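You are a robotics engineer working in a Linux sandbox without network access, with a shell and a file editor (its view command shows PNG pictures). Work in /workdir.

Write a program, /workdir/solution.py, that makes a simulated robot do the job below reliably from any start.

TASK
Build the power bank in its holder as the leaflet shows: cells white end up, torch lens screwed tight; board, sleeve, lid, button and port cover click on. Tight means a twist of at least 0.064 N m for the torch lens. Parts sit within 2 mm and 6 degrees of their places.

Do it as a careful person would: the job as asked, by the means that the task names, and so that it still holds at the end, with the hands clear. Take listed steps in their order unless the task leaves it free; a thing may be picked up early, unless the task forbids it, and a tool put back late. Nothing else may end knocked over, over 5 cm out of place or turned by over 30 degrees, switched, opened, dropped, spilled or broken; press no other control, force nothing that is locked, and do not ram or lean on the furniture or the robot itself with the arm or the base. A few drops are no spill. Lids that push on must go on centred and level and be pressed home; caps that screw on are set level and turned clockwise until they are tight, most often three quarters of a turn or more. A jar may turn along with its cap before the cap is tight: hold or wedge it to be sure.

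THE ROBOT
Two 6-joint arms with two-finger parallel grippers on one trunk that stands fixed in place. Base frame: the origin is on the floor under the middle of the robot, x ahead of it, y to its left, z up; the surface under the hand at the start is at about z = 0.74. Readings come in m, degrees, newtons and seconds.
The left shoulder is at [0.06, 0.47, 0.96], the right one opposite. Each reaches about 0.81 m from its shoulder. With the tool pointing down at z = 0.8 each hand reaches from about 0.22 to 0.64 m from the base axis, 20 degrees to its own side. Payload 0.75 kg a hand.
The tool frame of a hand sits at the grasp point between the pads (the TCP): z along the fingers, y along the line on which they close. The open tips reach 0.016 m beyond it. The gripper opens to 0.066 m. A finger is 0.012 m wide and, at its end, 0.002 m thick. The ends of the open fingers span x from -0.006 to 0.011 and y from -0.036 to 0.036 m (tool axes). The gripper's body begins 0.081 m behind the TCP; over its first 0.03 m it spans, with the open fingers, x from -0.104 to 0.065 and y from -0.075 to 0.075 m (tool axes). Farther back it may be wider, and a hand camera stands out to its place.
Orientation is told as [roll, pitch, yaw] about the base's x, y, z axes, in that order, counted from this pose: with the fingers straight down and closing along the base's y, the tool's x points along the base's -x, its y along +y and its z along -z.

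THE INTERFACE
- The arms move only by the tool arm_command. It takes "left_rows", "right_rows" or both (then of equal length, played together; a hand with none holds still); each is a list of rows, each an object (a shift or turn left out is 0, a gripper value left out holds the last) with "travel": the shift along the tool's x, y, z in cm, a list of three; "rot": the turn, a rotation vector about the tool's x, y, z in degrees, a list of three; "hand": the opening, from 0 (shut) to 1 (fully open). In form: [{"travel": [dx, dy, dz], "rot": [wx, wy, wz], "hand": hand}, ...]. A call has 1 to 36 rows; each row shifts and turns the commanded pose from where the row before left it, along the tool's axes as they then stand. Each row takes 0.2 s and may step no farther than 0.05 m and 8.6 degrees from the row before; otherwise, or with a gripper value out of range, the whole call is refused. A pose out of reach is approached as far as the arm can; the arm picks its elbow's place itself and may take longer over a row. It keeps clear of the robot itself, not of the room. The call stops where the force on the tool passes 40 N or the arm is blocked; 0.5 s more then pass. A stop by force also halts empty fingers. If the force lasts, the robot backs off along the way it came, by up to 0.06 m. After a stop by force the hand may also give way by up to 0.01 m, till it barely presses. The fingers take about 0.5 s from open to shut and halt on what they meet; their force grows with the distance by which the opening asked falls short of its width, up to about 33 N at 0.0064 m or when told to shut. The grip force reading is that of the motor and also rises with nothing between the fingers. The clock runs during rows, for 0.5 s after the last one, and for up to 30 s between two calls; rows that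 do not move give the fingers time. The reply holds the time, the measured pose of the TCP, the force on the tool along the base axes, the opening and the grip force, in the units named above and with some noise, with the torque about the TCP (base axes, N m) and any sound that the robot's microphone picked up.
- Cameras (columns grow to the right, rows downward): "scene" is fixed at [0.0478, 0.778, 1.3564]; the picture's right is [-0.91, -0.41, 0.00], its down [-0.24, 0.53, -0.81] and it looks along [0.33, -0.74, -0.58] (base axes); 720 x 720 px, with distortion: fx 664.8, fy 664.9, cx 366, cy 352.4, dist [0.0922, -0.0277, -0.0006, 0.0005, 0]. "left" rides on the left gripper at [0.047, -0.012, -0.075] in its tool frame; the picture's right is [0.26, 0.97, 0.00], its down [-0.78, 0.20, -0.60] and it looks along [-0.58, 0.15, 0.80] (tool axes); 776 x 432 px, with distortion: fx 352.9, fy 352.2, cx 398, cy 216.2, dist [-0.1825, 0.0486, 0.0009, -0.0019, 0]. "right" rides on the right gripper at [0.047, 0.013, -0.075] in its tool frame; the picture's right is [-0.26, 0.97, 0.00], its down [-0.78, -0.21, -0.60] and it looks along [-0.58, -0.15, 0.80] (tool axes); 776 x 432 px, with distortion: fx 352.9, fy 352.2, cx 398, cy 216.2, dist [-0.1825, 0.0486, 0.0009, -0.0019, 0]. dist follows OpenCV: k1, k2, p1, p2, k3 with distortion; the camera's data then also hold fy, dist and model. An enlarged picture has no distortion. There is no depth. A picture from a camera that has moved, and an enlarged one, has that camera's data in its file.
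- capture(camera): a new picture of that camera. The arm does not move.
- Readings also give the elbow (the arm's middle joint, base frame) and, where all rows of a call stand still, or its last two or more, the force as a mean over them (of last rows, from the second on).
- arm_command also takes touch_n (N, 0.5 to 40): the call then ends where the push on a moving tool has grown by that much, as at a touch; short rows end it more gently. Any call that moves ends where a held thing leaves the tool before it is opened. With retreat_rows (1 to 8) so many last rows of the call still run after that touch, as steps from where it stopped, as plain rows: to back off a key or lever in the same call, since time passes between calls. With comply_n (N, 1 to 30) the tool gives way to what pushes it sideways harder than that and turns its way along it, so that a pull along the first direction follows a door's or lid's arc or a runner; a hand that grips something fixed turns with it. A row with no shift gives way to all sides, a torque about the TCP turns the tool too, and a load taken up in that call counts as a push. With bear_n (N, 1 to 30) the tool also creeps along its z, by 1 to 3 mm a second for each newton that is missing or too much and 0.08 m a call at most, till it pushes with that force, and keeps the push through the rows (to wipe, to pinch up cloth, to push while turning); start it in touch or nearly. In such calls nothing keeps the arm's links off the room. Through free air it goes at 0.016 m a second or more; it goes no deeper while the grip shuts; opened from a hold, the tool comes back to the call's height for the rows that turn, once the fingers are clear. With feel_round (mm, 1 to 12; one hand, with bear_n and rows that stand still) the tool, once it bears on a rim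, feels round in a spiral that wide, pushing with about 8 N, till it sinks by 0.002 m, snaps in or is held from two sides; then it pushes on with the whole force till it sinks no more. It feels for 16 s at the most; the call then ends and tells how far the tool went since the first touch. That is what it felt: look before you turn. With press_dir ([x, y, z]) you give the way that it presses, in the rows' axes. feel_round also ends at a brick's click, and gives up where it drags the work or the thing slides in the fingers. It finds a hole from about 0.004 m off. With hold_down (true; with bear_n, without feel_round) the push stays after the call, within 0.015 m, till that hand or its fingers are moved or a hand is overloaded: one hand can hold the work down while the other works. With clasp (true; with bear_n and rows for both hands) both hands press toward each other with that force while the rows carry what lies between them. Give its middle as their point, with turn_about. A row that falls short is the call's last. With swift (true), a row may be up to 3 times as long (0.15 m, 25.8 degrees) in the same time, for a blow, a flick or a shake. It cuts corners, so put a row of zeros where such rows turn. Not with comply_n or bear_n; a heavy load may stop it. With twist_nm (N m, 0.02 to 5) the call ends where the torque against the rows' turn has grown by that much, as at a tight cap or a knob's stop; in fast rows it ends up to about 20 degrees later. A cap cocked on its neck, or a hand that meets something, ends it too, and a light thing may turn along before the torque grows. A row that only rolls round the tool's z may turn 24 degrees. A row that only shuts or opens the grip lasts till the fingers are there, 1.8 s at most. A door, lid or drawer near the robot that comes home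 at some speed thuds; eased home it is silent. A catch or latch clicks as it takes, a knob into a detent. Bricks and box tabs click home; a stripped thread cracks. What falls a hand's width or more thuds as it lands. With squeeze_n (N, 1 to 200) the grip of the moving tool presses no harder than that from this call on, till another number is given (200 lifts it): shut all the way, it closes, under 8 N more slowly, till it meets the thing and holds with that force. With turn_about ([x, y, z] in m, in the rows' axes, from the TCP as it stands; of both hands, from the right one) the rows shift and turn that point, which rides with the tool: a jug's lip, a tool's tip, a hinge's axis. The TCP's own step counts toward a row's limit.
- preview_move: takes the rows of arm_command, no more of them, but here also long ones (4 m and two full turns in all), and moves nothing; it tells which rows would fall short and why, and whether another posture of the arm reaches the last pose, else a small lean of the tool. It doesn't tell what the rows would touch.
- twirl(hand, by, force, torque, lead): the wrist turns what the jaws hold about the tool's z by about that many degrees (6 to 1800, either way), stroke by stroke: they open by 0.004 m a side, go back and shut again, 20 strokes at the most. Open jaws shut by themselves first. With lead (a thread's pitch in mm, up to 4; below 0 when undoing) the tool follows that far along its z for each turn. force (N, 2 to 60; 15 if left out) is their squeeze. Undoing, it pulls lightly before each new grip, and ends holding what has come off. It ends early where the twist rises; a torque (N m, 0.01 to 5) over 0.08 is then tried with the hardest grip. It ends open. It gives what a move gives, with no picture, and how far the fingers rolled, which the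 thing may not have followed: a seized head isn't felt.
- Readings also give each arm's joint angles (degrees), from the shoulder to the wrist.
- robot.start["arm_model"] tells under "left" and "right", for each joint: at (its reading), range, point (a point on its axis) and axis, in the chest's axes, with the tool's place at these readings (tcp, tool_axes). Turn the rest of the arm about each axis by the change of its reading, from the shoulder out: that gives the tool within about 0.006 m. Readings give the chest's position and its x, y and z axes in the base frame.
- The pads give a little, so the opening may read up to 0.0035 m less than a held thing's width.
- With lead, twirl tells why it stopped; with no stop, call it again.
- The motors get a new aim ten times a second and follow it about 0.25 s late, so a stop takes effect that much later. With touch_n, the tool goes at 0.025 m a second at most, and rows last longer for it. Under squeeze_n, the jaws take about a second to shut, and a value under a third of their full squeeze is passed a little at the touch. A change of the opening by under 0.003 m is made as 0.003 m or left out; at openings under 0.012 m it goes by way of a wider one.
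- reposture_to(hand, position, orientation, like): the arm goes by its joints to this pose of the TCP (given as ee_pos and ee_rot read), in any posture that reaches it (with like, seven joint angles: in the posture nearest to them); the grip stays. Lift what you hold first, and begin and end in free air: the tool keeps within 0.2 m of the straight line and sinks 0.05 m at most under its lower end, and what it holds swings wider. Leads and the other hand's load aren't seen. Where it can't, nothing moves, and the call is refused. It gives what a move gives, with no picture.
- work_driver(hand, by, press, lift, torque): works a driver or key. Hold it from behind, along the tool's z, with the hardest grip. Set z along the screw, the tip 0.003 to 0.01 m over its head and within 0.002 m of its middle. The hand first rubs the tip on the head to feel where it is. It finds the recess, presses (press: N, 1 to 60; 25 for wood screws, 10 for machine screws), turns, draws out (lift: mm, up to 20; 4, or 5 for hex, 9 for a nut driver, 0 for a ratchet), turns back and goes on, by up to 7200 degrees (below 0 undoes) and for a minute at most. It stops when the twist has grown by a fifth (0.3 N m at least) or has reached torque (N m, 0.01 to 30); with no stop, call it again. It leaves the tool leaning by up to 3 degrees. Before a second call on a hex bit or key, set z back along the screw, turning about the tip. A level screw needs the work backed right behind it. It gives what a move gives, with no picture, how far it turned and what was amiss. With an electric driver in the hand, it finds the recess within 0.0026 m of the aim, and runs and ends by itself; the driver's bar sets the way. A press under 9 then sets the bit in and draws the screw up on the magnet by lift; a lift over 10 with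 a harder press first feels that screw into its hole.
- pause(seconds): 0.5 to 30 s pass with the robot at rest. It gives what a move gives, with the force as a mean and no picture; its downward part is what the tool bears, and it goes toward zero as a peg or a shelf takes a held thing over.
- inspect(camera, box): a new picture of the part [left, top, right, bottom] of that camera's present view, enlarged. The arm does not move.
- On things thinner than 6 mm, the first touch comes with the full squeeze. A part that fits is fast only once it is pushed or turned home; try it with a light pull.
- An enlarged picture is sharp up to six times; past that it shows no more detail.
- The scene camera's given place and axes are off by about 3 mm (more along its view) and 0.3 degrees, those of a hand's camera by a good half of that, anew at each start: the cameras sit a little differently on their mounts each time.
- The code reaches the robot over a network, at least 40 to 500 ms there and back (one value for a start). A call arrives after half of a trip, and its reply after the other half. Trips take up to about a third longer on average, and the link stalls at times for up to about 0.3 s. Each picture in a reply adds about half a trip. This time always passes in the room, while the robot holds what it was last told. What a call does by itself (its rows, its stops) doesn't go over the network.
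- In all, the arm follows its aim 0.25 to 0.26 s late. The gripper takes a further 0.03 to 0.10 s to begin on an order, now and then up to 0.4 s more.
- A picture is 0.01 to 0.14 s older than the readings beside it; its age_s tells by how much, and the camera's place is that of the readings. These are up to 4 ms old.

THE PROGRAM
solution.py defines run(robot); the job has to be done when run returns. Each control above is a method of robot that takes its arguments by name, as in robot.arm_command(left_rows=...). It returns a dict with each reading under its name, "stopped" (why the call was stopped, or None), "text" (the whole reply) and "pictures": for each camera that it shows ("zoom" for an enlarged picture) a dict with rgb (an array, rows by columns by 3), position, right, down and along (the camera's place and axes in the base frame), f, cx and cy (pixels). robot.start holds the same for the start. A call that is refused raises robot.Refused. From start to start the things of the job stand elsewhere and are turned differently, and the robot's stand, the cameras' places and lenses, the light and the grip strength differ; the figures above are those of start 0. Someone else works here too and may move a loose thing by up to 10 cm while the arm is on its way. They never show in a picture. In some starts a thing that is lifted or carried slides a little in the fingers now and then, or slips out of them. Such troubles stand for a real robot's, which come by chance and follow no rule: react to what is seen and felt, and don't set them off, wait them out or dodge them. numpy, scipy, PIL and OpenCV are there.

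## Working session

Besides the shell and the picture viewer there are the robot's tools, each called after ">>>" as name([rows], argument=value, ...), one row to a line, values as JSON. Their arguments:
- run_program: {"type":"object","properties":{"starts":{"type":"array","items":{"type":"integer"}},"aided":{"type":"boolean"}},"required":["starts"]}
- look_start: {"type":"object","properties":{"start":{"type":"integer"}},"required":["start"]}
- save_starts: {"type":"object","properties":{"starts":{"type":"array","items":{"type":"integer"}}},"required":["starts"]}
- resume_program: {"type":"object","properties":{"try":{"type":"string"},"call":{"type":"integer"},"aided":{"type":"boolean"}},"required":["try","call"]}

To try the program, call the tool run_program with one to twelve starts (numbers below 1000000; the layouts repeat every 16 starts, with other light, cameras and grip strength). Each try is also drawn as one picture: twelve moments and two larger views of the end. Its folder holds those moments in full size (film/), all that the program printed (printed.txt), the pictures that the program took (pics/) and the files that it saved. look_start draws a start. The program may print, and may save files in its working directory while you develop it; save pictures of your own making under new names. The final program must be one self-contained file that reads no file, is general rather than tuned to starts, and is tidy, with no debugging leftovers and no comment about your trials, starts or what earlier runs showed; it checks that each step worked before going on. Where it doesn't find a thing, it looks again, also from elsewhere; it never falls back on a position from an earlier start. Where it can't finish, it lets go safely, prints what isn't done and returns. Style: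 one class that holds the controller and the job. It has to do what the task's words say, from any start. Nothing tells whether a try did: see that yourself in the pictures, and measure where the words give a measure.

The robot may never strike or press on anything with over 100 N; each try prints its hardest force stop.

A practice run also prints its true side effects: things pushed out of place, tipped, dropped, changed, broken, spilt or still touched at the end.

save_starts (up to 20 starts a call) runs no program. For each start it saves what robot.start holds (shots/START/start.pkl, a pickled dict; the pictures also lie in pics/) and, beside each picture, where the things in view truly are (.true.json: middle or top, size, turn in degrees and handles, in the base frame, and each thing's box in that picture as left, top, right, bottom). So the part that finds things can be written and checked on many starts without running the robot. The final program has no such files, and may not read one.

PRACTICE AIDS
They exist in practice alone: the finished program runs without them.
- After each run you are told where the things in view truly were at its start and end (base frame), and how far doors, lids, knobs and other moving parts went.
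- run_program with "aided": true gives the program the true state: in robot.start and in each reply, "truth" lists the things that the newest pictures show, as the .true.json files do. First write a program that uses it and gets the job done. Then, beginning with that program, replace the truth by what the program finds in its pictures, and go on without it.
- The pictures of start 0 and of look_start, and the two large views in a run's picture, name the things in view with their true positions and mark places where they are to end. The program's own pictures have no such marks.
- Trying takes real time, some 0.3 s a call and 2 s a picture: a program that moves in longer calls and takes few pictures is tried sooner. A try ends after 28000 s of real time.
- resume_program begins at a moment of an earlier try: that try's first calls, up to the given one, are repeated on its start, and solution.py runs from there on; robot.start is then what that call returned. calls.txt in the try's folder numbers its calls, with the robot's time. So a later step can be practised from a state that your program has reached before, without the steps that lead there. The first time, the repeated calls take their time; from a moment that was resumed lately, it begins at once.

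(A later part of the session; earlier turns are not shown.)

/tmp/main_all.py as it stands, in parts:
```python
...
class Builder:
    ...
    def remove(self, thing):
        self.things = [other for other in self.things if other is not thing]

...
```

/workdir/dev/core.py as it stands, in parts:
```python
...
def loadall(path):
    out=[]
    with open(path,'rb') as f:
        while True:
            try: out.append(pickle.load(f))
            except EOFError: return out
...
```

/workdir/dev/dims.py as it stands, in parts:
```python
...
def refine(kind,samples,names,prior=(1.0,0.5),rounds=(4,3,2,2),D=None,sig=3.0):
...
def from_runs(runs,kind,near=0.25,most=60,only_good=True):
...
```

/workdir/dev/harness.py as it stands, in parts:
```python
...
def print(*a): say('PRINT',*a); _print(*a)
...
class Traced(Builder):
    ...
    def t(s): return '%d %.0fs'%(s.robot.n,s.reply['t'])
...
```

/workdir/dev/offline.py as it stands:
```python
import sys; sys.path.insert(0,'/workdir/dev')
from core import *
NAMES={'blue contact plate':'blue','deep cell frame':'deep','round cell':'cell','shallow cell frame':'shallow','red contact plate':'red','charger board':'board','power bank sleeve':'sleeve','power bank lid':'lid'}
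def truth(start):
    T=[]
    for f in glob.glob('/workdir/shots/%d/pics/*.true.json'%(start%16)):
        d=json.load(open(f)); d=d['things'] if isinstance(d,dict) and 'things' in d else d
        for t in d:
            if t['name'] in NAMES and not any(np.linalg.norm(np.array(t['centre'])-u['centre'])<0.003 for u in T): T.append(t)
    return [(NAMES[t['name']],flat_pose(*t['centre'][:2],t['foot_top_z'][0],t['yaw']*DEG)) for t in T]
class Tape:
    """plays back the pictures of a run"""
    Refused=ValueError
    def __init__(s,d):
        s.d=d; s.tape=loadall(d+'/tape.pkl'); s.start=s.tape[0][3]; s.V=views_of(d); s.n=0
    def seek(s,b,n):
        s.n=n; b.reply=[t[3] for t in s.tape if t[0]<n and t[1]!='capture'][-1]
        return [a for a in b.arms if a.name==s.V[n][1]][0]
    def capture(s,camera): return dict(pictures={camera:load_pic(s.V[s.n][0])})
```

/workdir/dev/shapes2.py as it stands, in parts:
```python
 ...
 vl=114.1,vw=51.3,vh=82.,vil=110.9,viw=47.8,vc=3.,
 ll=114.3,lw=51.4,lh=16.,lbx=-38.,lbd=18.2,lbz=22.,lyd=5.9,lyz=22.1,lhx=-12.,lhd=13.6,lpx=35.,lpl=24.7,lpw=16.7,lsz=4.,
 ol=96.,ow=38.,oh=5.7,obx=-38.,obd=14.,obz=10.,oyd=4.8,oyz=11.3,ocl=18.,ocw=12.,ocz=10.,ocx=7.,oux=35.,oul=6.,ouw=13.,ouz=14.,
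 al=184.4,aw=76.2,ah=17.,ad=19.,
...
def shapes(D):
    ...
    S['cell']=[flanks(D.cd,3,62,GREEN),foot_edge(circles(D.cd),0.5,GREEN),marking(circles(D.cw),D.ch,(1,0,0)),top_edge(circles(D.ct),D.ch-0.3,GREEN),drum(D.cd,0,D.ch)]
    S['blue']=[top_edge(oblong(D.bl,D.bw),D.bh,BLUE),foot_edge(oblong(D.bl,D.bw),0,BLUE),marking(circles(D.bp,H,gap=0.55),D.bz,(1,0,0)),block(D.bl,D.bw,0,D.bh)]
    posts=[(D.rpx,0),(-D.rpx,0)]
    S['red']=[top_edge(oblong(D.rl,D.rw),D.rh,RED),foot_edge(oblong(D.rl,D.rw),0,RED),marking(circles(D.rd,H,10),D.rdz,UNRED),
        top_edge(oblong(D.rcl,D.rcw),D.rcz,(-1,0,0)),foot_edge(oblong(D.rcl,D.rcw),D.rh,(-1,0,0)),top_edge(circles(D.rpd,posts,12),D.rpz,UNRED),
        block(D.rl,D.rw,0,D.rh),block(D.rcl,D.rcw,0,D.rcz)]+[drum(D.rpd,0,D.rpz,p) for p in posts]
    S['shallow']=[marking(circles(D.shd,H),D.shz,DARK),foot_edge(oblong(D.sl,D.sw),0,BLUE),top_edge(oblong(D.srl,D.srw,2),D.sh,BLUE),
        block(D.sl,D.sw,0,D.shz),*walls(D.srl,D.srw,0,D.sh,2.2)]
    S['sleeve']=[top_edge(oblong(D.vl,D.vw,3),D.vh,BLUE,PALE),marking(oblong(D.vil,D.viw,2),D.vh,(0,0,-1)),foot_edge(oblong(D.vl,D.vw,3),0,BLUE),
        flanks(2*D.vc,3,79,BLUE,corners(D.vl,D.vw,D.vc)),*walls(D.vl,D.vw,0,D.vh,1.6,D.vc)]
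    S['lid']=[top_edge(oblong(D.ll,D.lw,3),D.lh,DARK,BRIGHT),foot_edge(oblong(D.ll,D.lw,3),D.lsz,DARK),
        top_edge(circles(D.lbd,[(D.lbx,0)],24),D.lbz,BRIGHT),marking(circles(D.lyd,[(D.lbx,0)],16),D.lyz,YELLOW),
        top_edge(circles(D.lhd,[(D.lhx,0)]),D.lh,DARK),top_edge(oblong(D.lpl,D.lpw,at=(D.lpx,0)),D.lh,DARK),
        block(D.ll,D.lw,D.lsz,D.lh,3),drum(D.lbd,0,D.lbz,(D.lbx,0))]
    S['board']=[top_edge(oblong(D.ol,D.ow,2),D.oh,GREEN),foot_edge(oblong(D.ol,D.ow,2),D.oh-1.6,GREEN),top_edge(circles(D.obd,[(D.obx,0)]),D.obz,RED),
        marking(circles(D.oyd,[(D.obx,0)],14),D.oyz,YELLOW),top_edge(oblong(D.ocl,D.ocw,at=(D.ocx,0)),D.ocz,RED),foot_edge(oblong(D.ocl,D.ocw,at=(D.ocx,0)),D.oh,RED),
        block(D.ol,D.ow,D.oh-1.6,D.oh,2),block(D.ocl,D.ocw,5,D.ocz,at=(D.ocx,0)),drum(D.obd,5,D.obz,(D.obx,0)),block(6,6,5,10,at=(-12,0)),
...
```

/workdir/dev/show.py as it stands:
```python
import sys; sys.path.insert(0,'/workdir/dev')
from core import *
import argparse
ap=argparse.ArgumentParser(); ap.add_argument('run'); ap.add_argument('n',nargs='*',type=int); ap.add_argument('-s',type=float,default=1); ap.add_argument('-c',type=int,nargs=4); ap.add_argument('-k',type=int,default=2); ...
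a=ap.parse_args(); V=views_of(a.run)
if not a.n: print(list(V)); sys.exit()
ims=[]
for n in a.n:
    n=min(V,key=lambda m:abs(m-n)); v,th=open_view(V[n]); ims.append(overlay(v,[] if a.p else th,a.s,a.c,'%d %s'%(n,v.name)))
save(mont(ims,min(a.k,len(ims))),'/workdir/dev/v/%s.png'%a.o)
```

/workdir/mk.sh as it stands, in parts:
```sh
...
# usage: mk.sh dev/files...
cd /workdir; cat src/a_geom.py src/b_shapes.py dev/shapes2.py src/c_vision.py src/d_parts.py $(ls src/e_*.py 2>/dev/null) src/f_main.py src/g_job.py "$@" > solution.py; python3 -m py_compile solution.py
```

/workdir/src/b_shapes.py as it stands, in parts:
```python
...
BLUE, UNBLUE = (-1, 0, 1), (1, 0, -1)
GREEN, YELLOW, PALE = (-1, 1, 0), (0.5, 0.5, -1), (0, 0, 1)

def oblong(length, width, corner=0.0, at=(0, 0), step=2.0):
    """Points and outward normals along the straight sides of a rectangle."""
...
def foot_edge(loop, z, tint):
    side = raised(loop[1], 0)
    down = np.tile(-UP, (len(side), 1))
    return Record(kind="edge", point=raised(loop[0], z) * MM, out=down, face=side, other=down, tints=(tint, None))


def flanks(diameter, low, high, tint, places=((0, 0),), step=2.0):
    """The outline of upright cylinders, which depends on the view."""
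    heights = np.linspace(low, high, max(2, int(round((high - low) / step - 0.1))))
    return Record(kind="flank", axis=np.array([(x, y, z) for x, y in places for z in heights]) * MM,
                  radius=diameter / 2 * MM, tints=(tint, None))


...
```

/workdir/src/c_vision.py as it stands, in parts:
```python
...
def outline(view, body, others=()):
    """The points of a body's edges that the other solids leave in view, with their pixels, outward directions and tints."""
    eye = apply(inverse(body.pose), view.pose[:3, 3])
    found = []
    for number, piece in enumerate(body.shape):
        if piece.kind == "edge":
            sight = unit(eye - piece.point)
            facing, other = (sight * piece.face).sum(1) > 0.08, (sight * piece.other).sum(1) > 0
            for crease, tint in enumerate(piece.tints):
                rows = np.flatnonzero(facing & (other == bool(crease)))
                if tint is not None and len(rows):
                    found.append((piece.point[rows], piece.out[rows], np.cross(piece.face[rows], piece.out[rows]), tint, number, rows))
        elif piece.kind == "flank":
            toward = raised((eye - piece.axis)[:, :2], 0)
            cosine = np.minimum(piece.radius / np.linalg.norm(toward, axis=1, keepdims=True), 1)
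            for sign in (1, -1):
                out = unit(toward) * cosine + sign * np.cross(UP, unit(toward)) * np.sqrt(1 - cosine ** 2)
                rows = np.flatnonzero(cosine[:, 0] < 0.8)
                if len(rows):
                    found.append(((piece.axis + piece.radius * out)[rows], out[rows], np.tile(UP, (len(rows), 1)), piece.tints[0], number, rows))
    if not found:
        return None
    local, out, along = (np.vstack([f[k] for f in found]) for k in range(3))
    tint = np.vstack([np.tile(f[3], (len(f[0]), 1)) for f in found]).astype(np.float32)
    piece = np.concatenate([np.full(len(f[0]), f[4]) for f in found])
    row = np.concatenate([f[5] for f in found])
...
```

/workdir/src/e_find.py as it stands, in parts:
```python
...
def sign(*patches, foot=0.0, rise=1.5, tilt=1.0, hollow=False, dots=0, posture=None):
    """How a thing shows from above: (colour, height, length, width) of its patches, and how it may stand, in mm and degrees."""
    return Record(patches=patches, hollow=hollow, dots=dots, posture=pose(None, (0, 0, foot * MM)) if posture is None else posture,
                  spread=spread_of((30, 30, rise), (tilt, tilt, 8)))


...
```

View /workdir/dev/v/a.png

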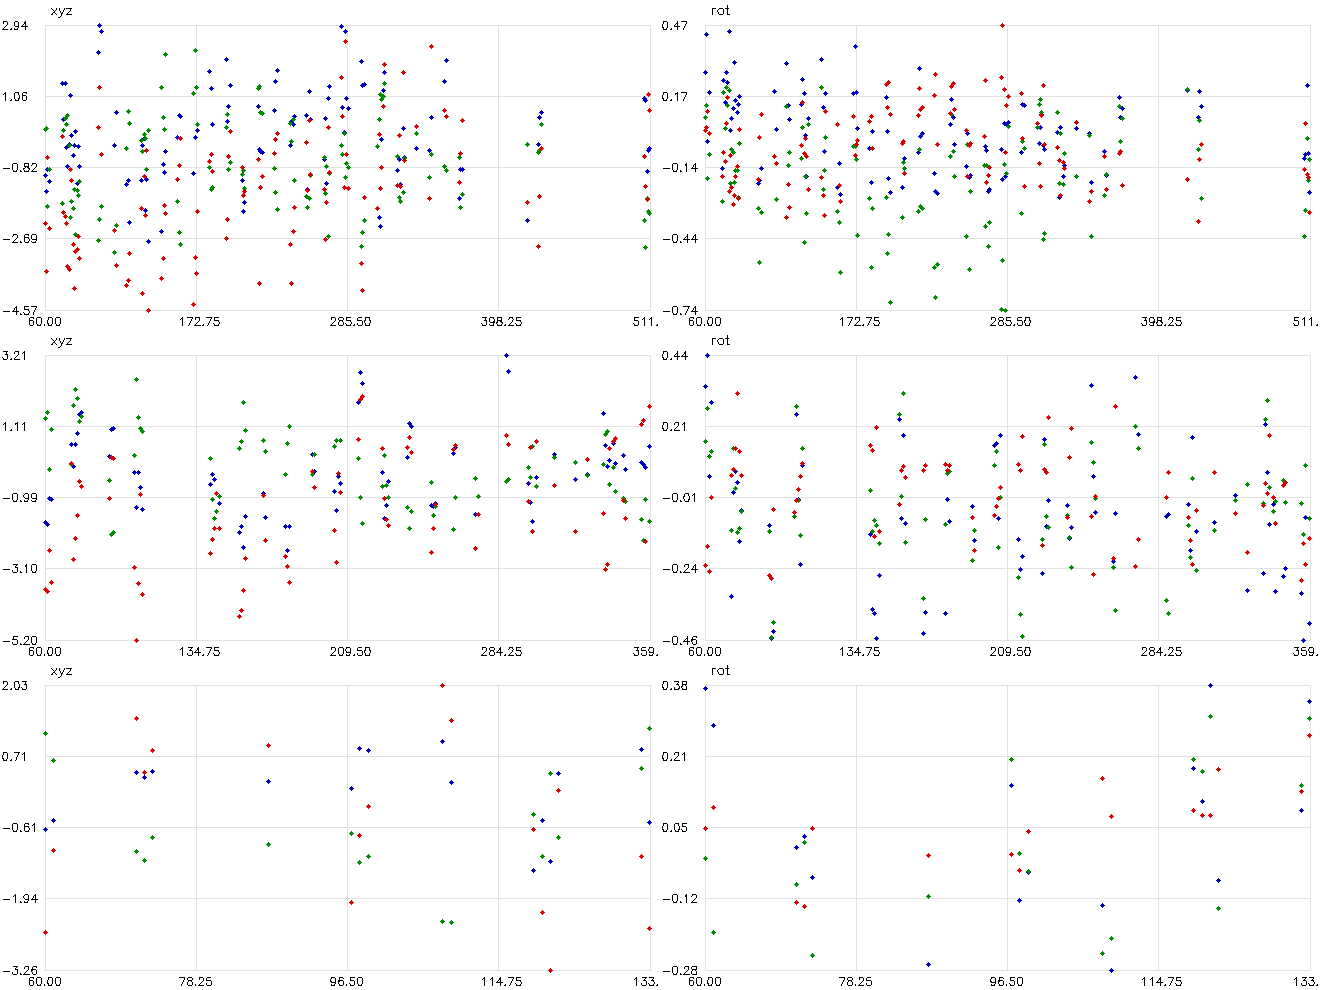

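```bash
cd /workdir; cut -c1-170 runs/026_start18/log.txt | sed -n '/PLAN deep/,/PRINT/p' | tail -42; echo; cut -c1-260 runs/026_start29/log.txt | sed -n '/PLAN blue/,/PRINT/p' | tail -12; echo;  cut -c1-170 runs/026_start30/log.txt | grep -v " look " | sed -n '1,/PRINT/p' | tail -75 | head -52
```

```text
78 128s look l deep:206/0.93/3 
80 130s look l deep:151/0.93/2 
82 133s look l deep:315/0.97/1 
84 135s look l deep:309/0.98/1 
86 137s look l deep:303/0.98/0 
87 138s steer [-0.0 0.1 -0.3 0.2 -0.1 0.0]
88 140s attach deep width 42.8 26.9
90 141s look l deep:266/0.92/1 hand[0.0 0.9 0.0 0.2 -0.0 0.0]
92 145s look l deep:266/0.90/0 hand[-0.0 0.9 0.0 0.2 0.0 0.0]
94 147s look l deep:266/0.90/0 hand[-0.0 0.9 0.0 0.1 0.0 0.0]
96 148s look l deep:266/0.91/0 hand[-0.0 0.9 -0.0 0.1 0.0 0.0]
98 152s steer [0.5 -0.3 2.9 -0.3 -0.4 0.1] [-0.7 0.5 -0.1 0.1 0.1 0.0]
    f 99 [-1.0 -0.7 4.1 -0.2 0.3 -179.9] F [-0.4 0.2 0.9]
    f 100 [-1.2 -1.0 0.5 -0.4 0.4 179.9] F [-1.9 2.1 2.5]
    f 101 [-0.7 -1.0 -0.6 -0.4 0.3 179.9] F [-1.7 1.6 0.9]
103 158s look l deep:303/0.97/1 red:222/0.97/17 holder:118/0.72/22 
103 158s REL deep [-1.3 0.5 -0.0 -0.1 0.2 -0.2] sd [0.1 0.1 0.1 0.1 0.3 0.0]
103 158s PLAN cell [362.7 179.2 739.9 0.0 -0.2 -0.5] left direct cost 0.3 lean 0 at [0.0 0.0 59.7] cpu 0.5
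105 163s look l cell:96/0.97/3 
107 165s look l cell:96/0.95/1 cell?:42/0.55/0 
109 169s steer [0.2 0.8 -2.4 0.0 0.2 -0.2] [0.8 0.4 -0.4 0.2 0.1 -0.0]
110 170s attach cell width 16.8 27.0
112 172s look l cell:66/0.98/0 hand[-0.4 -0.9 0.1 0.2 -0.1 -0.0]
114 177s look l cell:65/0.98/0 hand[-0.5 -0.9 0.2 0.2 -0.3 -0.0]
116 178s look l cell:64/1.00/0 hand[-0.4 -0.8 0.2 0.1 -0.3 -0.0]
118 180s look l cell:64/0.98/0 hand[-0.4 -0.7 0.2 0.0 -0.4 -0.0]
121 186s steer [1.6 -2.0 2.2 -0.4 -0.4 0.0] [-0.4 -0.0 2.4 -0.1 -0.1 0.0] [0.8 -1.9 2.0 -0.3 -0.2 -0.0]
    f 122 [2.1 1.4 22.5 0.1 -0.0 90.3] F [-0.1 0.5 1.1]
   ! 123 ['the left tool went since the first touch: [0.0007, -0.0005, -0.0226]', 'stopped in row 3 (left hand): it sank and bears again, or is held from two sides; the c
FEEL 4.2 s
    f 123 [3.3 2.5 -0.6 0.3 -0.3 90.5] F [0.4 -0.4 2.6]
    f 124 [3.2 2.6 -0.7 0.3 -0.3 90.5] F [-0.6 -0.6 -1.0]
    f 125 [3.3 2.6 -0.4 0.3 -0.3 90.5] F [-0.3 -0.5 -0.2]
127 195s look l cell:69/0.96/1 
127 195s REL cell [-0.9 -1.2 0.4 -0.8 0.6 0.0] sd [0.7 0.4 0.8 0.4 0.6 1.5]
127 195s PLAN cell [502.4 204.3 739.5 -0.0 -0.0 -0.8] left direct cost 0.2 lean 0 at [0.0 0.0 59.7] cpu 0.5
129 199s look l cell:96/0.94/4 
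131 201s look l cell:96/0.96/1 
133 204s steer [-1.8 -0.9 -1.1 0.1 0.2 -0.0] [0.8 -1.1 0.9 -0.2 -0.1 -0.1]
134 206s attach cell width 17.1 27.0
   ! 135 ['stopped in row 4 (left hand): the held thing left the tool; the commanded pose is now the measured one']
PRINT Trying again: the cell left the fingers.

53 108s look l blue?:0/0.00/0 
55 112s look l blue:221/1.00/1 
57 115s look l blue:223/1.00/1 
59 117s look l blue:227/1.00/1 
62 124s steer [0.5 2.0 -0.3 0.4 0.1 0.2] [1.4 -0.2 1.5 -0.2 -0.2 0.0] [-0.8 0.5 -0.1 0.3 0.1 0.1]
63 125s attach blue width 41.6 33.0
65 127s look l blue:200/1.00/4 hand[0.0 -0.0 -0.6 2.8 0.1 -0.1]
67 131s look l blue:200/0.99/0 hand[-0.0 -0.0 -0.6 2.9 0.1 -0.2]
69 134s look l blue:200/0.95/0 hand[-0.1 0.1 -0.6 2.9 0.0 -0.1]
71 136s look l blue:200/0.87/0 hand[-0.1 0.1 -0.6 2.9 0.1 -0.2]
   ! 73 ['stopped in row 5 (left hand): the held thing left the tool; the commanded pose is now the measured one']
PRINT Trying again: the blue left the fingers.

    f 206 [-1.7 -0.8 20.3 -0.3 0.5 44.6] F [-1.4 0.6 1.8]
    f 207 [-1.1 -0.2 12.3 -0.2 0.4 44.6] F [0.0 0.0 1.7]
    f 208 [-1.5 -0.7 9.7 -0.1 0.2 44.6] F [1.4 -1.0 1.4]
210 400s REL cell [-0.7 -0.4 0.4 -0.2 0.3 -0.0] sd [0.3 0.8 0.9 0.7 0.3 1.5]
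210 400s PLAN cell [371.6 241.4 739.4 -0.0 -0.2 6.6] left direct cost 0.2 lean 8 at [0.0 0.0 59.9] cpu 0.6
217 415s steer [-3.0 0.4 -1.6 0.2 0.2 -0.1] [-2.1 1.3 -1.8 0.2 0.2 -0.0] [-0.5 1.3 -0.8 0.0 0.1 -0.1]
218 417s attach cell width 16.9 31.1
229 435s steer [1.9 -0.4 1.8 -0.0 -0.2 0.3] [2.5 -1.6 2.1 -0.4 -0.4 -0.1] [0.3 0.5 1.5 0.1 0.1 -0.0]
    f 230 [-2.3 -0.8 19.2 -0.2 0.3 26.4] F [0.1 0.9 0.5]
    f 231 [-2.0 -0.6 11.4 -0.3 0.4 26.3] F [-1.7 2.6 1.9]
    f 232 [-1.4 -1.5 11.0 -0.3 0.4 26.1] F [-1.2 0.7 1.5]
234 442s REL cell [-1.1 -0.8 0.5 -0.3 0.1 -0.0] sd [0.3 0.6 0.9 0.6 0.3 1.5]
234 442s PLAN cell [416.4 255.7 743.8 0.1 0.1 6.9] left direct cost 0.8 lean -8 at [0.0 0.0 59.9] cpu 0.6
241 458s steer [-1.8 1.2 -1.3 -0.0 0.0 0.2] [-1.7 1.2 -0.8 0.1 0.1 -0.1] [-0.6 -0.1 0.1 -0.0 0.1 -0.1]
242 460s attach cell width 16.9 31.1
252 476s steer [1.4 -1.5 3.0 -0.5 -0.3 0.3] [0.5 0.7 0.5 0.1 -0.1 0.3]
    f 253 [-0.7 -0.7 20.5 -0.1 0.1 76.7] F [-0.3 0.5 0.8]
    f 254 [-0.9 -0.2 11.3 -0.1 0.1 76.6] F [-0.5 1.2 1.0]
    f 255 [-0.9 -0.1 9.4 -0.1 0.1 76.6] F [0.5 -1.7 1.5]
257 483s REL cell [-1.0 -0.8 0.3 -0.5 0.4 -0.0] sd [0.7 0.5 0.8 0.4 0.6 1.5]
257 483s PLAN cell [454.9 254.9 742.8 0.1 -0.2 4.2] left direct cost 1.3 lean -8 at [0.0 0.0 59.9] cpu 0.6
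263 496s steer [-0.4 0.5 -1.7 0.3 0.3 0.1] [-0.3 -0.8 -0.8 -0.1 0.3 -0.5]
264 498s attach cell width 16.8 30.9
274 514s steer [1.6 -1.8 2.8 -0.6 -0.4 0.3] [0.0 -0.0 0.1 -0.0 -0.1 0.0]
    f 275 [0.4 2.2 22.8 0.1 -0.2 104.9] F [-0.1 1.0 4.1]
   ! 276 ['the left tool went since the first touch: [-0.0018, 0.001, -0.0025]']
FEEL 16.9 s
    f 276 [-0.5 0.6 20.5 0.2 -0.1 105.1] F [1.2 -1.1 5.5]
    f 277 [-0.6 0.6 20.7 0.2 -0.0 105.0] F [-0.7 -0.4 0.8]
    f 278 [0.5 1.2 20.1 0.4 -0.3 105.0] F [-3.2 4.0 9.1]
    f 279 [0.3 1.0 12.6 0.2 -0.2 105.0] F [-0.1 -0.6 0.8]
283 541s REL cell [-1.7 16.9 1.7 -2.3 1.2 0.2] sd [1.6 0.7 1.3 0.6 1.2 7.1]
283 541s PLAN cell [449.3 292.1 744.1 -0.4 1.5 9.9] left direct cost 0.6 lean 0 at [0.0 0.0 59.7] cpu 0.6
289 555s steer [-3.5 -0.5 -1.9 0.2 0.5 -0.1] [-0.9 -0.3 -0.5 0.1 0.2 -0.1]
290 556s attach cell width 16.8 31.0
301 576s steer [2.3 -1.0 1.5 -0.1 -0.1 0.1] [1.4 0.1 -1.0 0.1 0.0 0.1] [1.4 -1.3 2.1 -0.3 -0.2 0.1]
    f 302 [1.6 1.4 24.8 0.1 -0.1 166.1] F [-2.3 3.8 6.4]
    f 303 [-0.8 -0.6 21.8 -0.0 0.1 166.1] F [0.0 -0.2 -0.2]
    f 304 [-0.8 -1.4 11.9 -0.0 0.1 166.1] F [0.0 -0.2 0.9]
    f 305 [-1.4 -2.5 9.1 -0.3 0.3 166.0] F [0.7 -0.5 1.2]
307 584s REL cell [-0.3 -1.3 0.8 -0.4 -0.1 0.0] sd [0.8 0.2 0.9 0.2 0.7 1.5]
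307 584s PLAN cell [453.7 329.9 743.0 0.7 -1.0 16.2] left direct cost 1.2 lean 16 at [0.0 0.0 59.8] cpu 0.5
312 596s steer [-0.0 -0.9 -0.3 0.1 0.1 -0.2]
313 597s attach cell width 16.9 30.3
322 612s steer [0.7 -0.5 1.1 -0.1 -0.0 0.0]
    f 323 [0.5 0.3 24.4 -0.1 0.3 29.7] F [-1.9 3.8 6.0]
   ! 324 ['the left tool went since the first touch: [0.0047, 0.0073, -0.0008]']
FEEL 13.7 s
    f 324 [-7.1 4.8 23.6 -0.6 0.7 29.5] F [-7.2 6.5 4.8]
    f 325 [-6.8 4.6 23.8 -0.6 0.7 29.5] F [-0.1 -0.1 1.2]
328 633s steer [0.2 0.5 -1.7 0.3 -0.1 0.1]
    f 329 [-0.3 -0.4 23.1 -0.1 0.2 29.5] F [-2.9 3.2 4.2]
```

```bash
cd /workdir; cat > dev/k14.py <<'E'
import sys; sys.path.insert(0,'/workdir/dev')
from core import *
for d in sys.argv[1:]:
    tape=loadall(d+'/tape.pkl'); last=None; grip=None
    for n,name,kw,r in tape:
        if name=='arm_command':
            h='left' if 'left_rows' in kw else 'right'
            if kw[h+'_rows'][0].get('hand')==0: grip=(n,r['t'],r[h+'_ee_pos'])
            if 'left the tool' in r['text']: print(d,n,'t',r['t'],'rows',len(kw[h+'_rows']),r['stopped'][:30],'from',last[h+'_ee_pos'],'to',r[h+'_ee_pos'],'w',r[h+'_width'],'grip',grip,[l for l in r['text'].split('\n') if 'heard' in l])
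        if name!='capture': last=r
E
python3 dev/k14.py runs/02[016]_*; python3 dev/show.py runs/026_start18 131 138 140 142 -k 2 -p
```

```text
runs/021_start18 383 t 524.8 rows 4 stopped in row 4 (right hand): from [0.3321, -0.2142, 0.7535] to [0.3323, -0.2131, 0.7907] w 0.0 grip (382, 523.4, [0.3321, -0.2142, 0.7535]) []
runs/021_start18 462 t 663.8 rows 8 stopped in row 6 (right hand): from [0.268, 0.0477, 0.843] to [0.2699, 0.0486, 0.7863] w 0.0 grip (457, 654.8, [0.491, -0.1372, 0.7635]) []
runs/021_start29 241 t 394.2 rows 4 stopped in row 4 (left hand):  from [0.4559, 0.3506, 0.8149] to [0.4569, 0.3501, 0.8509] w 0.0 grip (240, 392.6, [0.4559, 0.3506, 0.8149]) []
runs/026_start18 135 t 207.0 rows 4 stopped in row 4 (left hand):  from [0.5024, 0.2071, 0.8098] to [0.502, 0.2071, 0.8455] w 0.0 grip (134, 205.7, [0.5024, 0.2071, 0.8098]) []
runs/026_start29 73 t 140.0 rows 6 stopped in row 5 (left hand):  from [0.43, 0.1459, 0.7756] to [0.4295, 0.1455, 0.7789] w 0.0 grip (63, 125.2, [0.2764, -0.008, 0.7632]) []
```

View /workdir/dev/v/a.png

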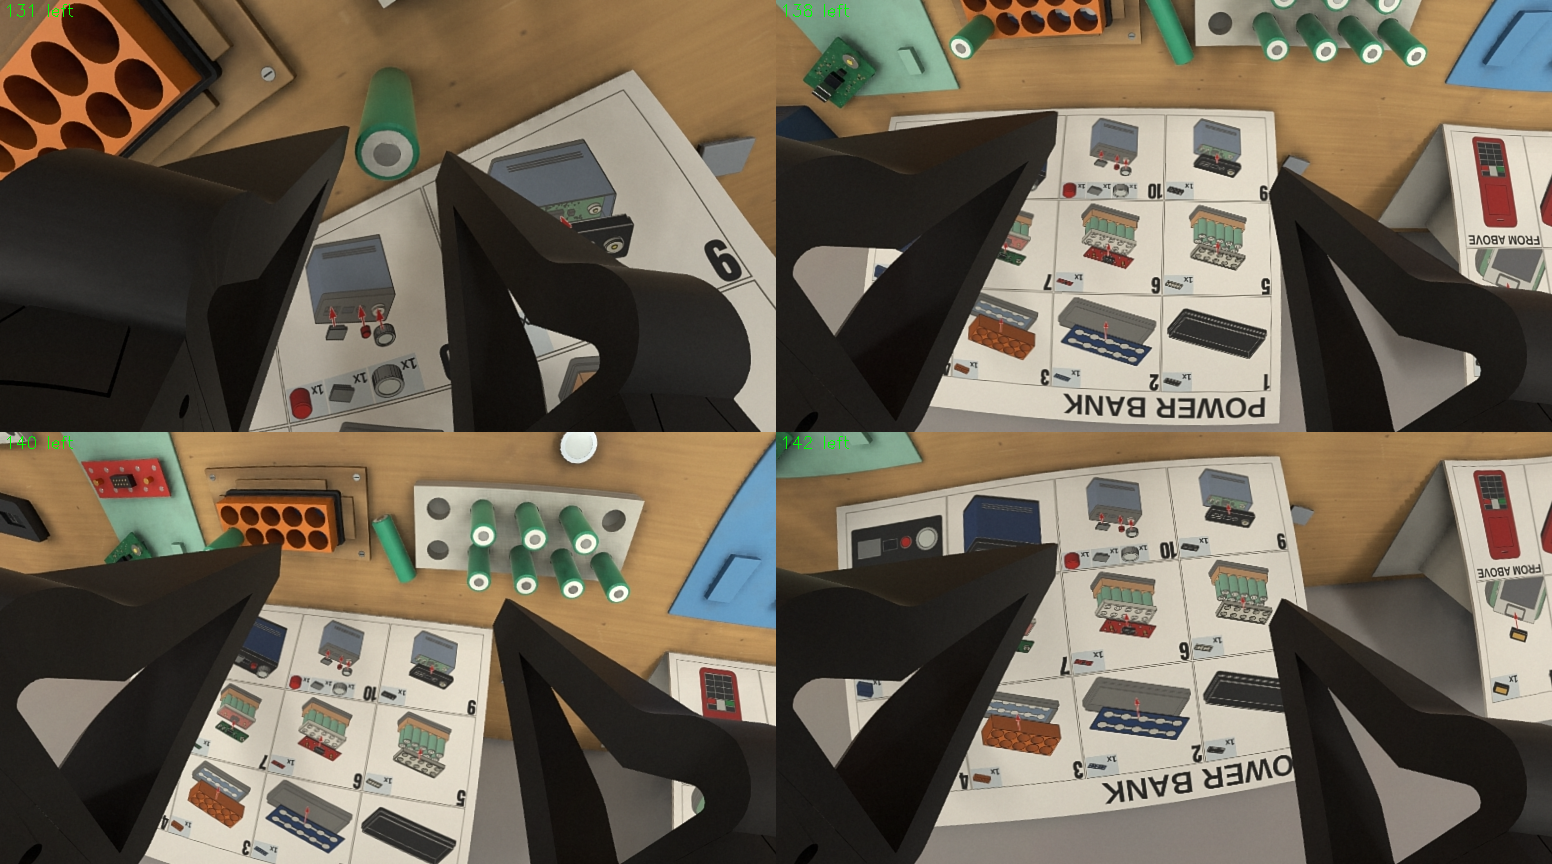

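```bash
cd /workdir; python3 dev/show.py runs/021_start29 244 246 248 -k 3 -p -o b; python3 dev/show.py runs/026_start30 281 283 -k 2 -p -o c;  python3 dev/show.py runs/026_start16 567 -k 1 -p -o d; python3 - <<'E'
import cv2,numpy as np
b=cv2.imread('dev/v/b.png'); c=cv2.imread('dev/v/c.png'); d=cv2.imread('dev/v/d.png')
w=776; t=[b[:432,k*w:(k+1)*w] for k in range(3)]+[c[:432,k*w:(k+1)*w] for k in range(2)]+[d[:432,:w]]
import os; os.remove('dev/v/a.png'); cv2.imwrite('dev/v/a.png',np.vstack([np.hstack(t[k:k+2]) for k in(0,2,4)]))
E
```

```text
(no output)
```

View /workdir/dev/v/a.png

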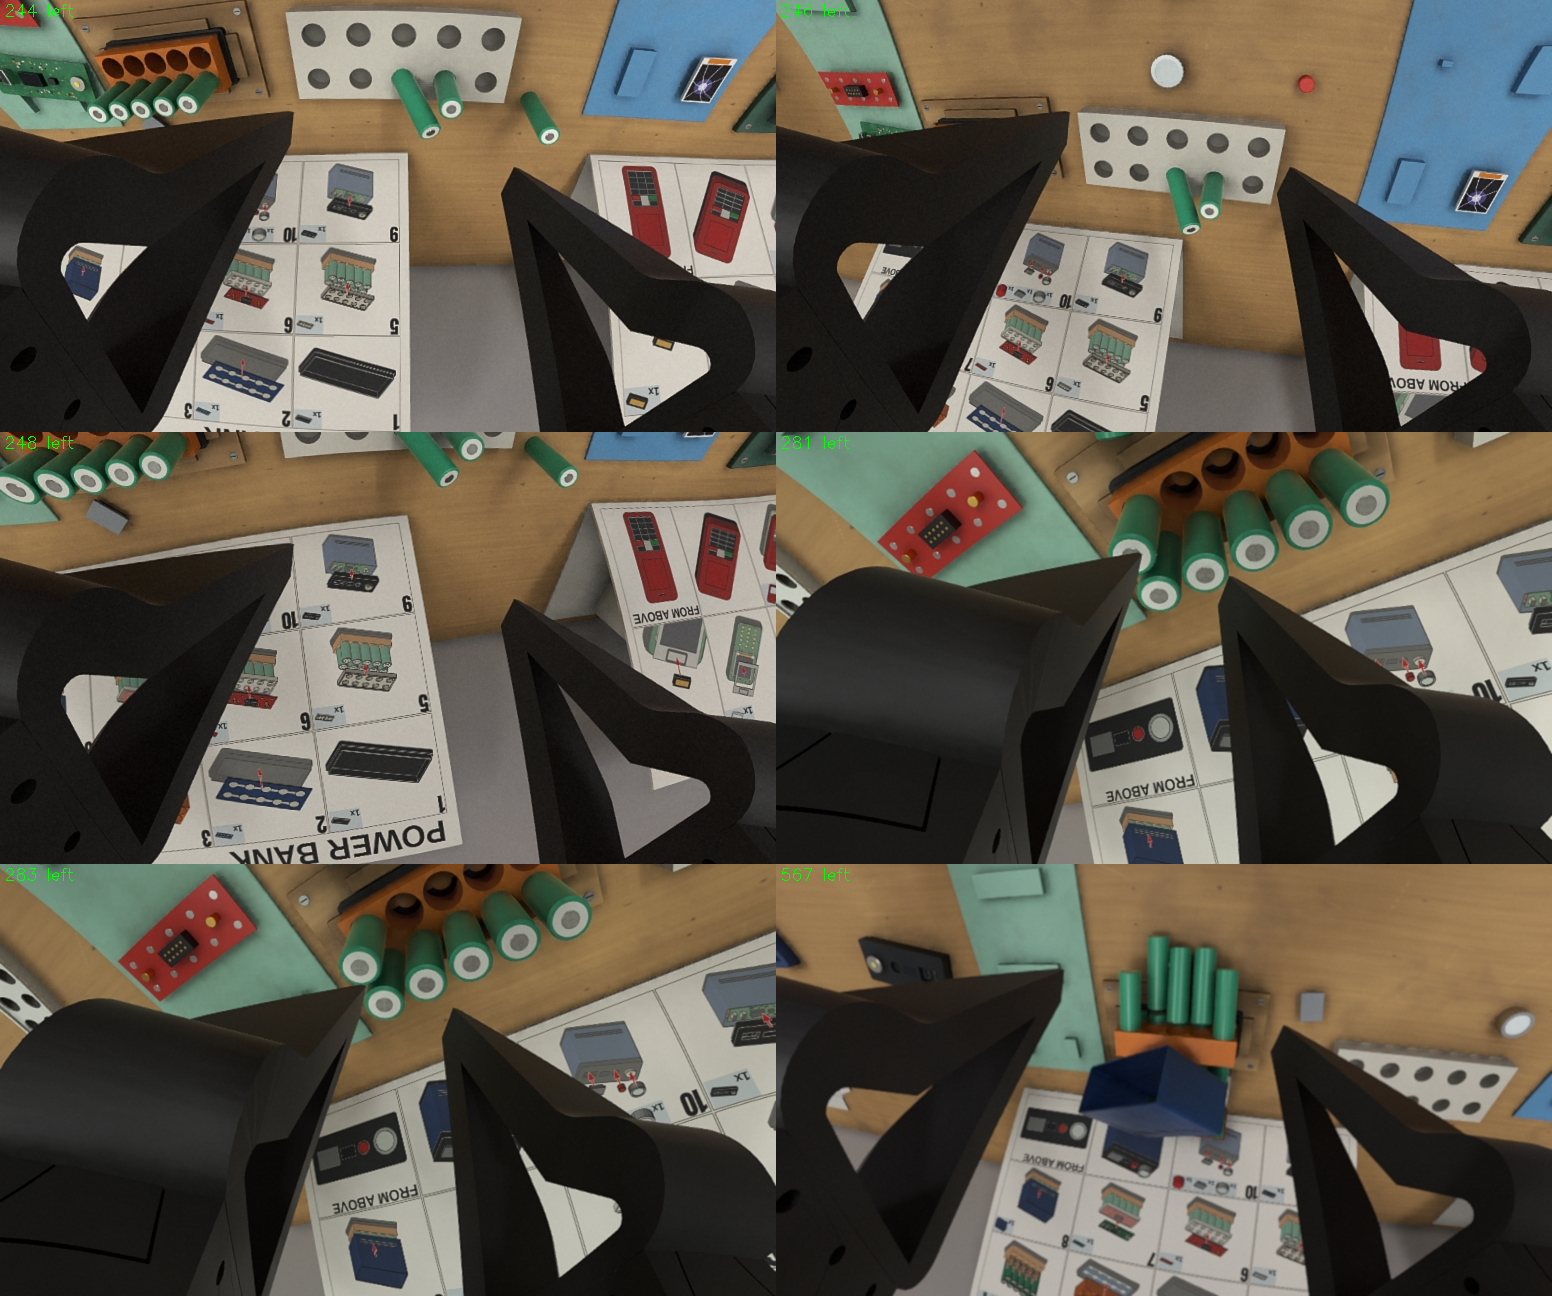

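```bash
cd /workdir; cat dev/dims.py; python3 - <<'E'
p='src/c_vision.py'; s=open(p).read()
s=s.replace("rows = np.flatnonzero(cosine[:, 0] < 0.8)","rows = np.flatnonzero((cosine[:, 0] < 0.8) & ((out * np.sign(piece.axis))[:, :2] > -0.05).all(1))")
open(p,'w').write(s)
p='src/b_shapes.py'; s=open(p).read()
s=s.replace('''def flanks(''','''def turned_in(loop):
    return loop[0], -loop[1]


def flanks(''')
s=s.replace("GREEN, YELLOW, PALE = (-1, 1, 0), (0.5, 0.5, -1), (0, 0, 1)","GREEN, YELLOW, PALE, NAVY = (-1, 1, 0), (0.5, 0.5, -1), (0, 0, 1), (-0.8, -0.3, 0.4)")
open(p,'w').write(s)
p='dev/shapes2.py'; s=open(p).read()
s=s.replace("foot_edge(oblong(D.vl,D.vw,3),0,BLUE),","foot_edge(oblong(D.vl,D.vw,3),0,BLUE),foot_edge(turned_in(oblong(D.vfl,D.vfw,2)),0,NAVY),").replace("vc=3.,","vc=3.,vfl=110.9,vfw=47.8,")
open(p,'w').write(s)
E
python3 dev/show.py runs/026_start16 479 486 506 518 -k 2 -s 1.6 -c 200 0 680 330
```

```text
"""refine DIM entries of one kind: samples = [(view, thing pose, other solids, instance key)]"""
from offline import *
def refine(kind,samples,names,prior=(1.0,0.5),rounds=(4,3,2,2),D=None,sig=3.0):
    D=dict(D or DIM); D0=dict(D); keys=sorted({s[3] for s in samples},key=str); off={k:np.zeros(6) for k in keys}; W=np.linalg.inv(spread_of(*prior))
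    for reach in rounds:
        S=shapes(D)[kind]; Sd=[shapes({**D,n:D[n]+0.01})[kind] for n in names]; N=len(names)+6*len(keys)
        H=np.zeros((N,N)); g=np.zeros(N); stat={}
        for v,T,others,key in samples:
            b=Record(shape=S,pose=nudged(T,off[key])); e=outline(v,b,others)
            if e is None or len(e.local)<20: continue
            o,sure=find_edges(v,e,reach); P=apply(b.pose,e.local); M=edge_motion(v,P,e.normal); J=np.zeros((len(o),N))
            for i,s2 in enumerate(Sd):
                d=np.zeros((len(o),3))
                for p in np.unique(e.piece):
                    r=e.piece==p
                    if S[p].kind=='edge':
                        if len(s2[p].point)==len(S[p].point): d[r]=(s2[p].point-S[p].point)[e.row[r]]
                    elif len(s2[p].axis)==len(S[p].axis): d[r]=(s2[p].axis-S[p].axis)[e.row[r]]+(s2[p].radius-S[p].radius)*e.out[r]
                J[:,i]=(M*(d@b.pose[:3,:3].T)).sum(1)/0.01
            k=len(names)+6*keys.index(key); J[:,k:k+6]=np.c_[M,np.cross(P-b.pose[:3,3],M)]
            w=sure/(1+(o/(0.5*reach))**2)**2/0.5; H+=(J*w[:,None]).T@J; g+=J.T@(w*o)
            for p in np.unique(e.piece): stat.setdefault(int(p),[]).append(np.c_[o,sure][e.piece==p])
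        for i,n in enumerate(names): H[i,i]+=1/sig**2; g[i]+=(D0[n]-D[n])/sig**2
        for j,key in enumerate(keys): k=len(names)+6*j; H[k:k+6,k:k+6]+=W; g[k:k+6]-=W@off[key]
        x=np.linalg.solve(H,g)
        for i,n in enumerate(names): D[n]+=x[i]
        for j,key in enumerate(keys): off[key]+=x[len(names)+6*j:][:6]
    sd=np.sqrt(np.diag(np.linalg.inv(H)))
    print(kind,len(samples),'views:',', '.join('%s=%.2f(%.2f)'%(n,D[n],sd[i]) for i,n in enumerate(names)))
    print('  pieces:',' '.join('%d:%d/%.2f/%+.2f'%(p,len(a),((a[:,1]>.3)&(abs(a[:,0])<1)).mean(),np.median(a[:,0])) for p,a in ((p,np.vstack(a)) for p,a in sorted(stat.items()))))
    return D
def from_runs(runs,kind,near=0.25,most=60,only_good=True):
    out=[]
    for r in runs:
        for d in glob.glob('/workdir/runs/'+r):
            for n,rec in views_of(d).items():
                for i,(k,T,g,h) in enumerate(rec[5]):
                    if k==kind and (g or (g is not None and not only_good)) and np.linalg.norm(T[:3,3]-rec[2][:3,3])<near: out.append((rec,i,(d,n,i)))
    out=[out[i] for i in np.random.default_rng(0).permutation(len(out))[:most]]; res=[]
    for rec,i,key in out:
        v,th=open_view(rec); res.append((v,th[i].pose,[s for j,t in enumerate(th) if j!=i for s in placed_solids(t)],key))
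    return res
```

View /workdir/dev/v/a.png

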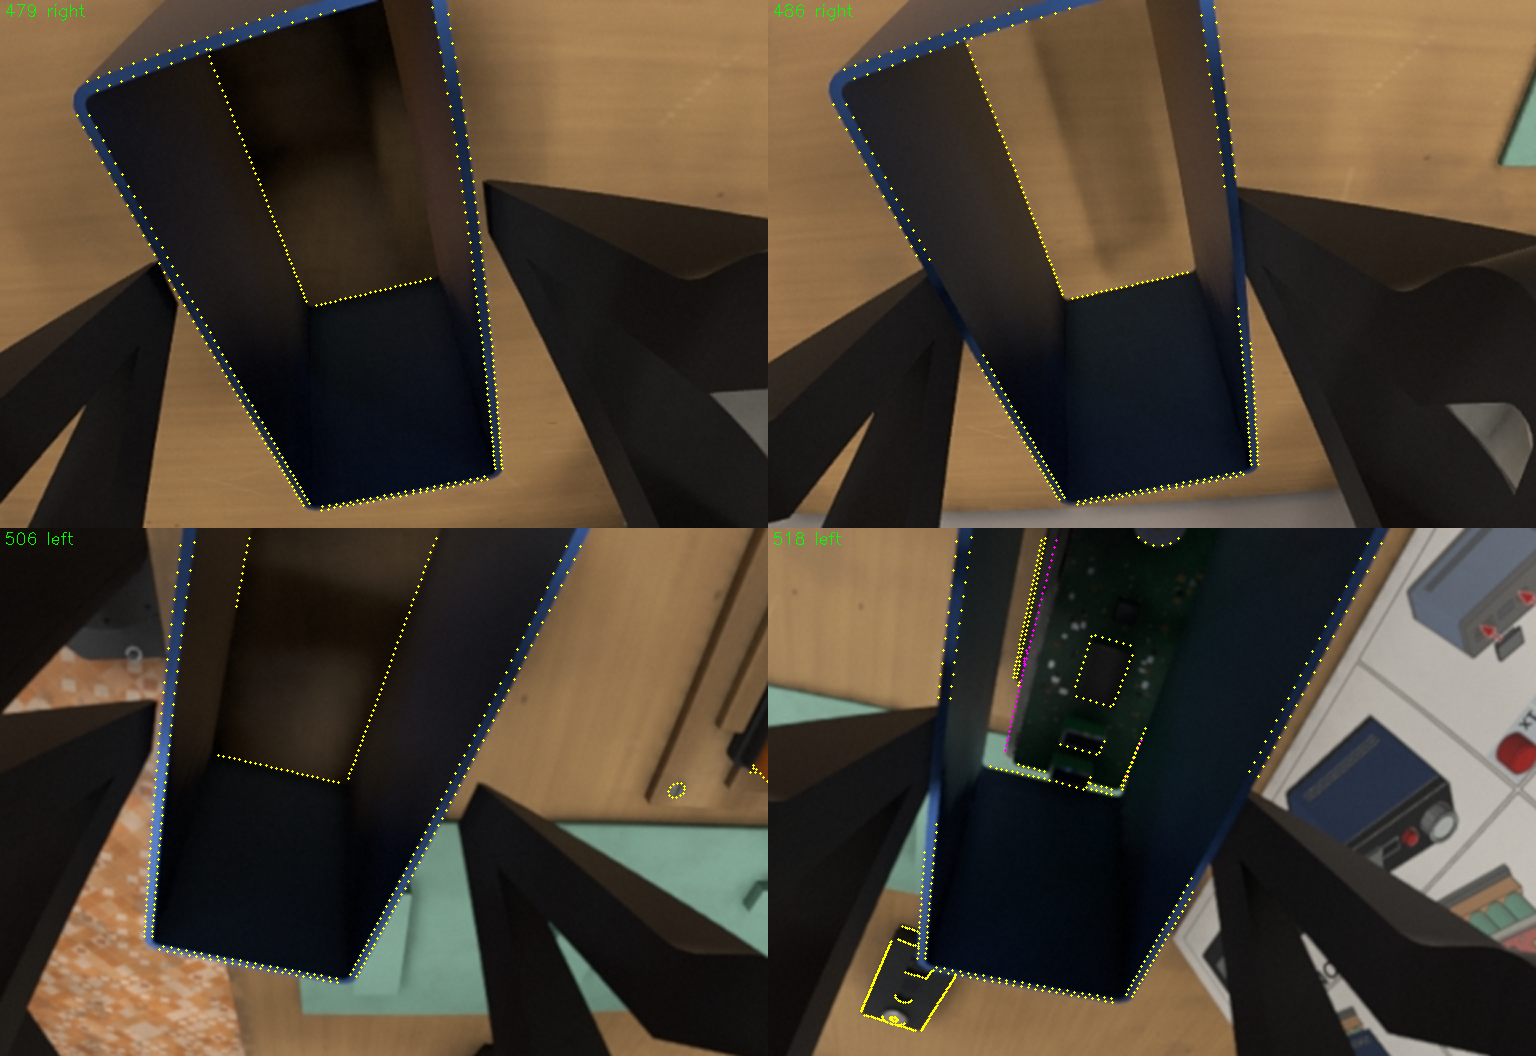

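```bash
cd /workdir; sed -i 's/(sight \* piece.face).sum(1) > 0.08/(sight * piece.face).sum(1) > 0.04/' src/c_vision.py; cat > /tmp/r.py <<'E'
import sys; sys.path.insert(0,'/workdir/dev')
from dims import *
S=from_runs(['026_start16','021_start18'],'sleeve',0.25,40)
refine('sleeve',S,['vl','vw','vh','vil','viw','vfl','vfw'])
S=from_runs(['026_start16','021_start18'],'lid',0.25,40)
refine('lid',S,['ll','lw','lbx','lbd','lbz','lyd','lyz','lhx','lhd','lpx','lpl','lpw','lsz'])
S=from_runs(['026_start16','021_start18'],'board',0.2,40)
refine('board',S,['ol','ow','obx','obd','obz','oyd','oyz','ocl','ocw','ocz','ocx','oux','oul','ouw','ouz'])
E
python3 /tmp/r.py; grep -n "look" runs/021_start18/log.txt | sed -n '/lid/p' | cut -c1-150 | head -20
```

```text
sleeve 26 views: vl=114.59(0.17), vw=51.48(0.07), vh=81.70(0.12), vil=111.13(0.17), viw=47.95(0.07), vfl=110.87(0.15), vfw=48.03(0.06)
  pieces: 0:2405/0.95/+0.00 1:2424/0.94/+0.00 2:224/1.00/+0.00 3:2190/0.68/-0.02 4:19/1.00/+0.00
lid 25 views: ll=114.16(0.19), lw=51.32(0.09), lbx=-38.00(0.28), lbd=18.03(0.17), lbz=21.95(0.71), lyd=5.90(3.00), lyz=22.10(3.00), lhx=-11.92(0.07), lhd=13.58(0.07), lpx=34.96(0.08), lpl=24.58(0.07), lpw=16.72(0.05), lsz=3.04(0.09)
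  pieces: 0:2033/0.89/+0.00 1:506/0.79/-0.04 2:82/0.68/-0.01 4:141/1.00/-0.01 5:349/1.00/-0.01
board 36 views: ol=96.23(0.13), ow=38.13(0.05), obx=-38.04(0.06), obd=13.75(0.05), obz=10.05(0.09), oyd=5.09(0.03), oyz=10.92(0.06), ocl=17.28(0.07), ocw=11.55(0.04), ocz=11.32(0.05), ocx=7.03(0.04), oux=35.06(0.05), oul=5.64(0.08), ouw=13.00(0.06), ouz=13.87(0.05)
  pieces: 0:2592/0.96/+0.00 1:256/0.88/+0.00 2:293/0.82/+0.00 3:372/0.84/+0.03 4:486/0.92/+0.00 5:348/0.47/-0.70 11:296/0.88/+0.04 13:259/0.51/-0.50
304:569 826s look r lid:235/1.00/2 
305:571 827s look r lid:204/1.00/1 
306:573 829s look r lid:153/1.00/1 
309:579 835s look r lid:115/1.00/1 hand[0.8 -0.6 0.1 0.1 0.2 0.3]
310:582 846s look r lid:115/1.00/0 hand[0.8 -0.6 0.1 0.1 0.2 0.3]
311:584 847s look r lid:115/1.00/0 hand[0.8 -0.6 0.1 0.0 0.2 0.3]
321:602 867s look r lid:115/0.99/14 hand[0.9 -0.9 -1.6 2.0 -0.7 0.4]
323:605 870s look r lid:195/0.99/5 
325:607 872s look r lid:120/1.00/1 
328:623 890s look r lid:229/1.00/8 
339:639 921s look l holder?:35/0.20/2 sleeve?:157/0.55/30 lid?:68/0.18/13 lens:57/0.65/0 cover?:69/0.36/2 hand[-0.1 -0.4 -0.1 -1.0 -1.1 0.0]
345:647 994s look l holder?:34/0.53/13 sleeve?:157/0.22/7 lid:134/0.57/20 lens?:68/0.10/13 cover?:96/0.47/1 
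346:649 996s look l holder?:48/0.35/13 sleeve?:134/0.19/8 lid?:155/0.54/3 lens?:72/0.10/12 
```

```bash
cd /workdir; sed -i 's/vl=114.1,vw=51.3,vh=82.,vil=110.9,viw=47.8,vc=3.,vfl=110.9,vfw=47.8,/vl=114.4,vw=51.4,vh=81.8,vil=111.,viw=48.,vc=3.,vfl=111.,vfw=48.,/; s/lsz=4\./lsz=3.1/; s/lbd=18.2,lbz=22\./lbd=18.,lbz=22./; s/ocl=18.,ocw=12.,ocz=10\./ocl=17.3,ocw=11.6,ocz=11.3/; s/obd=14\./obd=13.8/; s/oyd=4.8,oyz=11.3/oyd=5.1,oyz=10.9/; s/oul=6\./oul=5.6/' dev/shapes2.py; python3 dev/show.py runs/021_start18 571 623 639 649 -k 2 -s 1.6 -c 200 0 680 330
```

```text
(no output)
```

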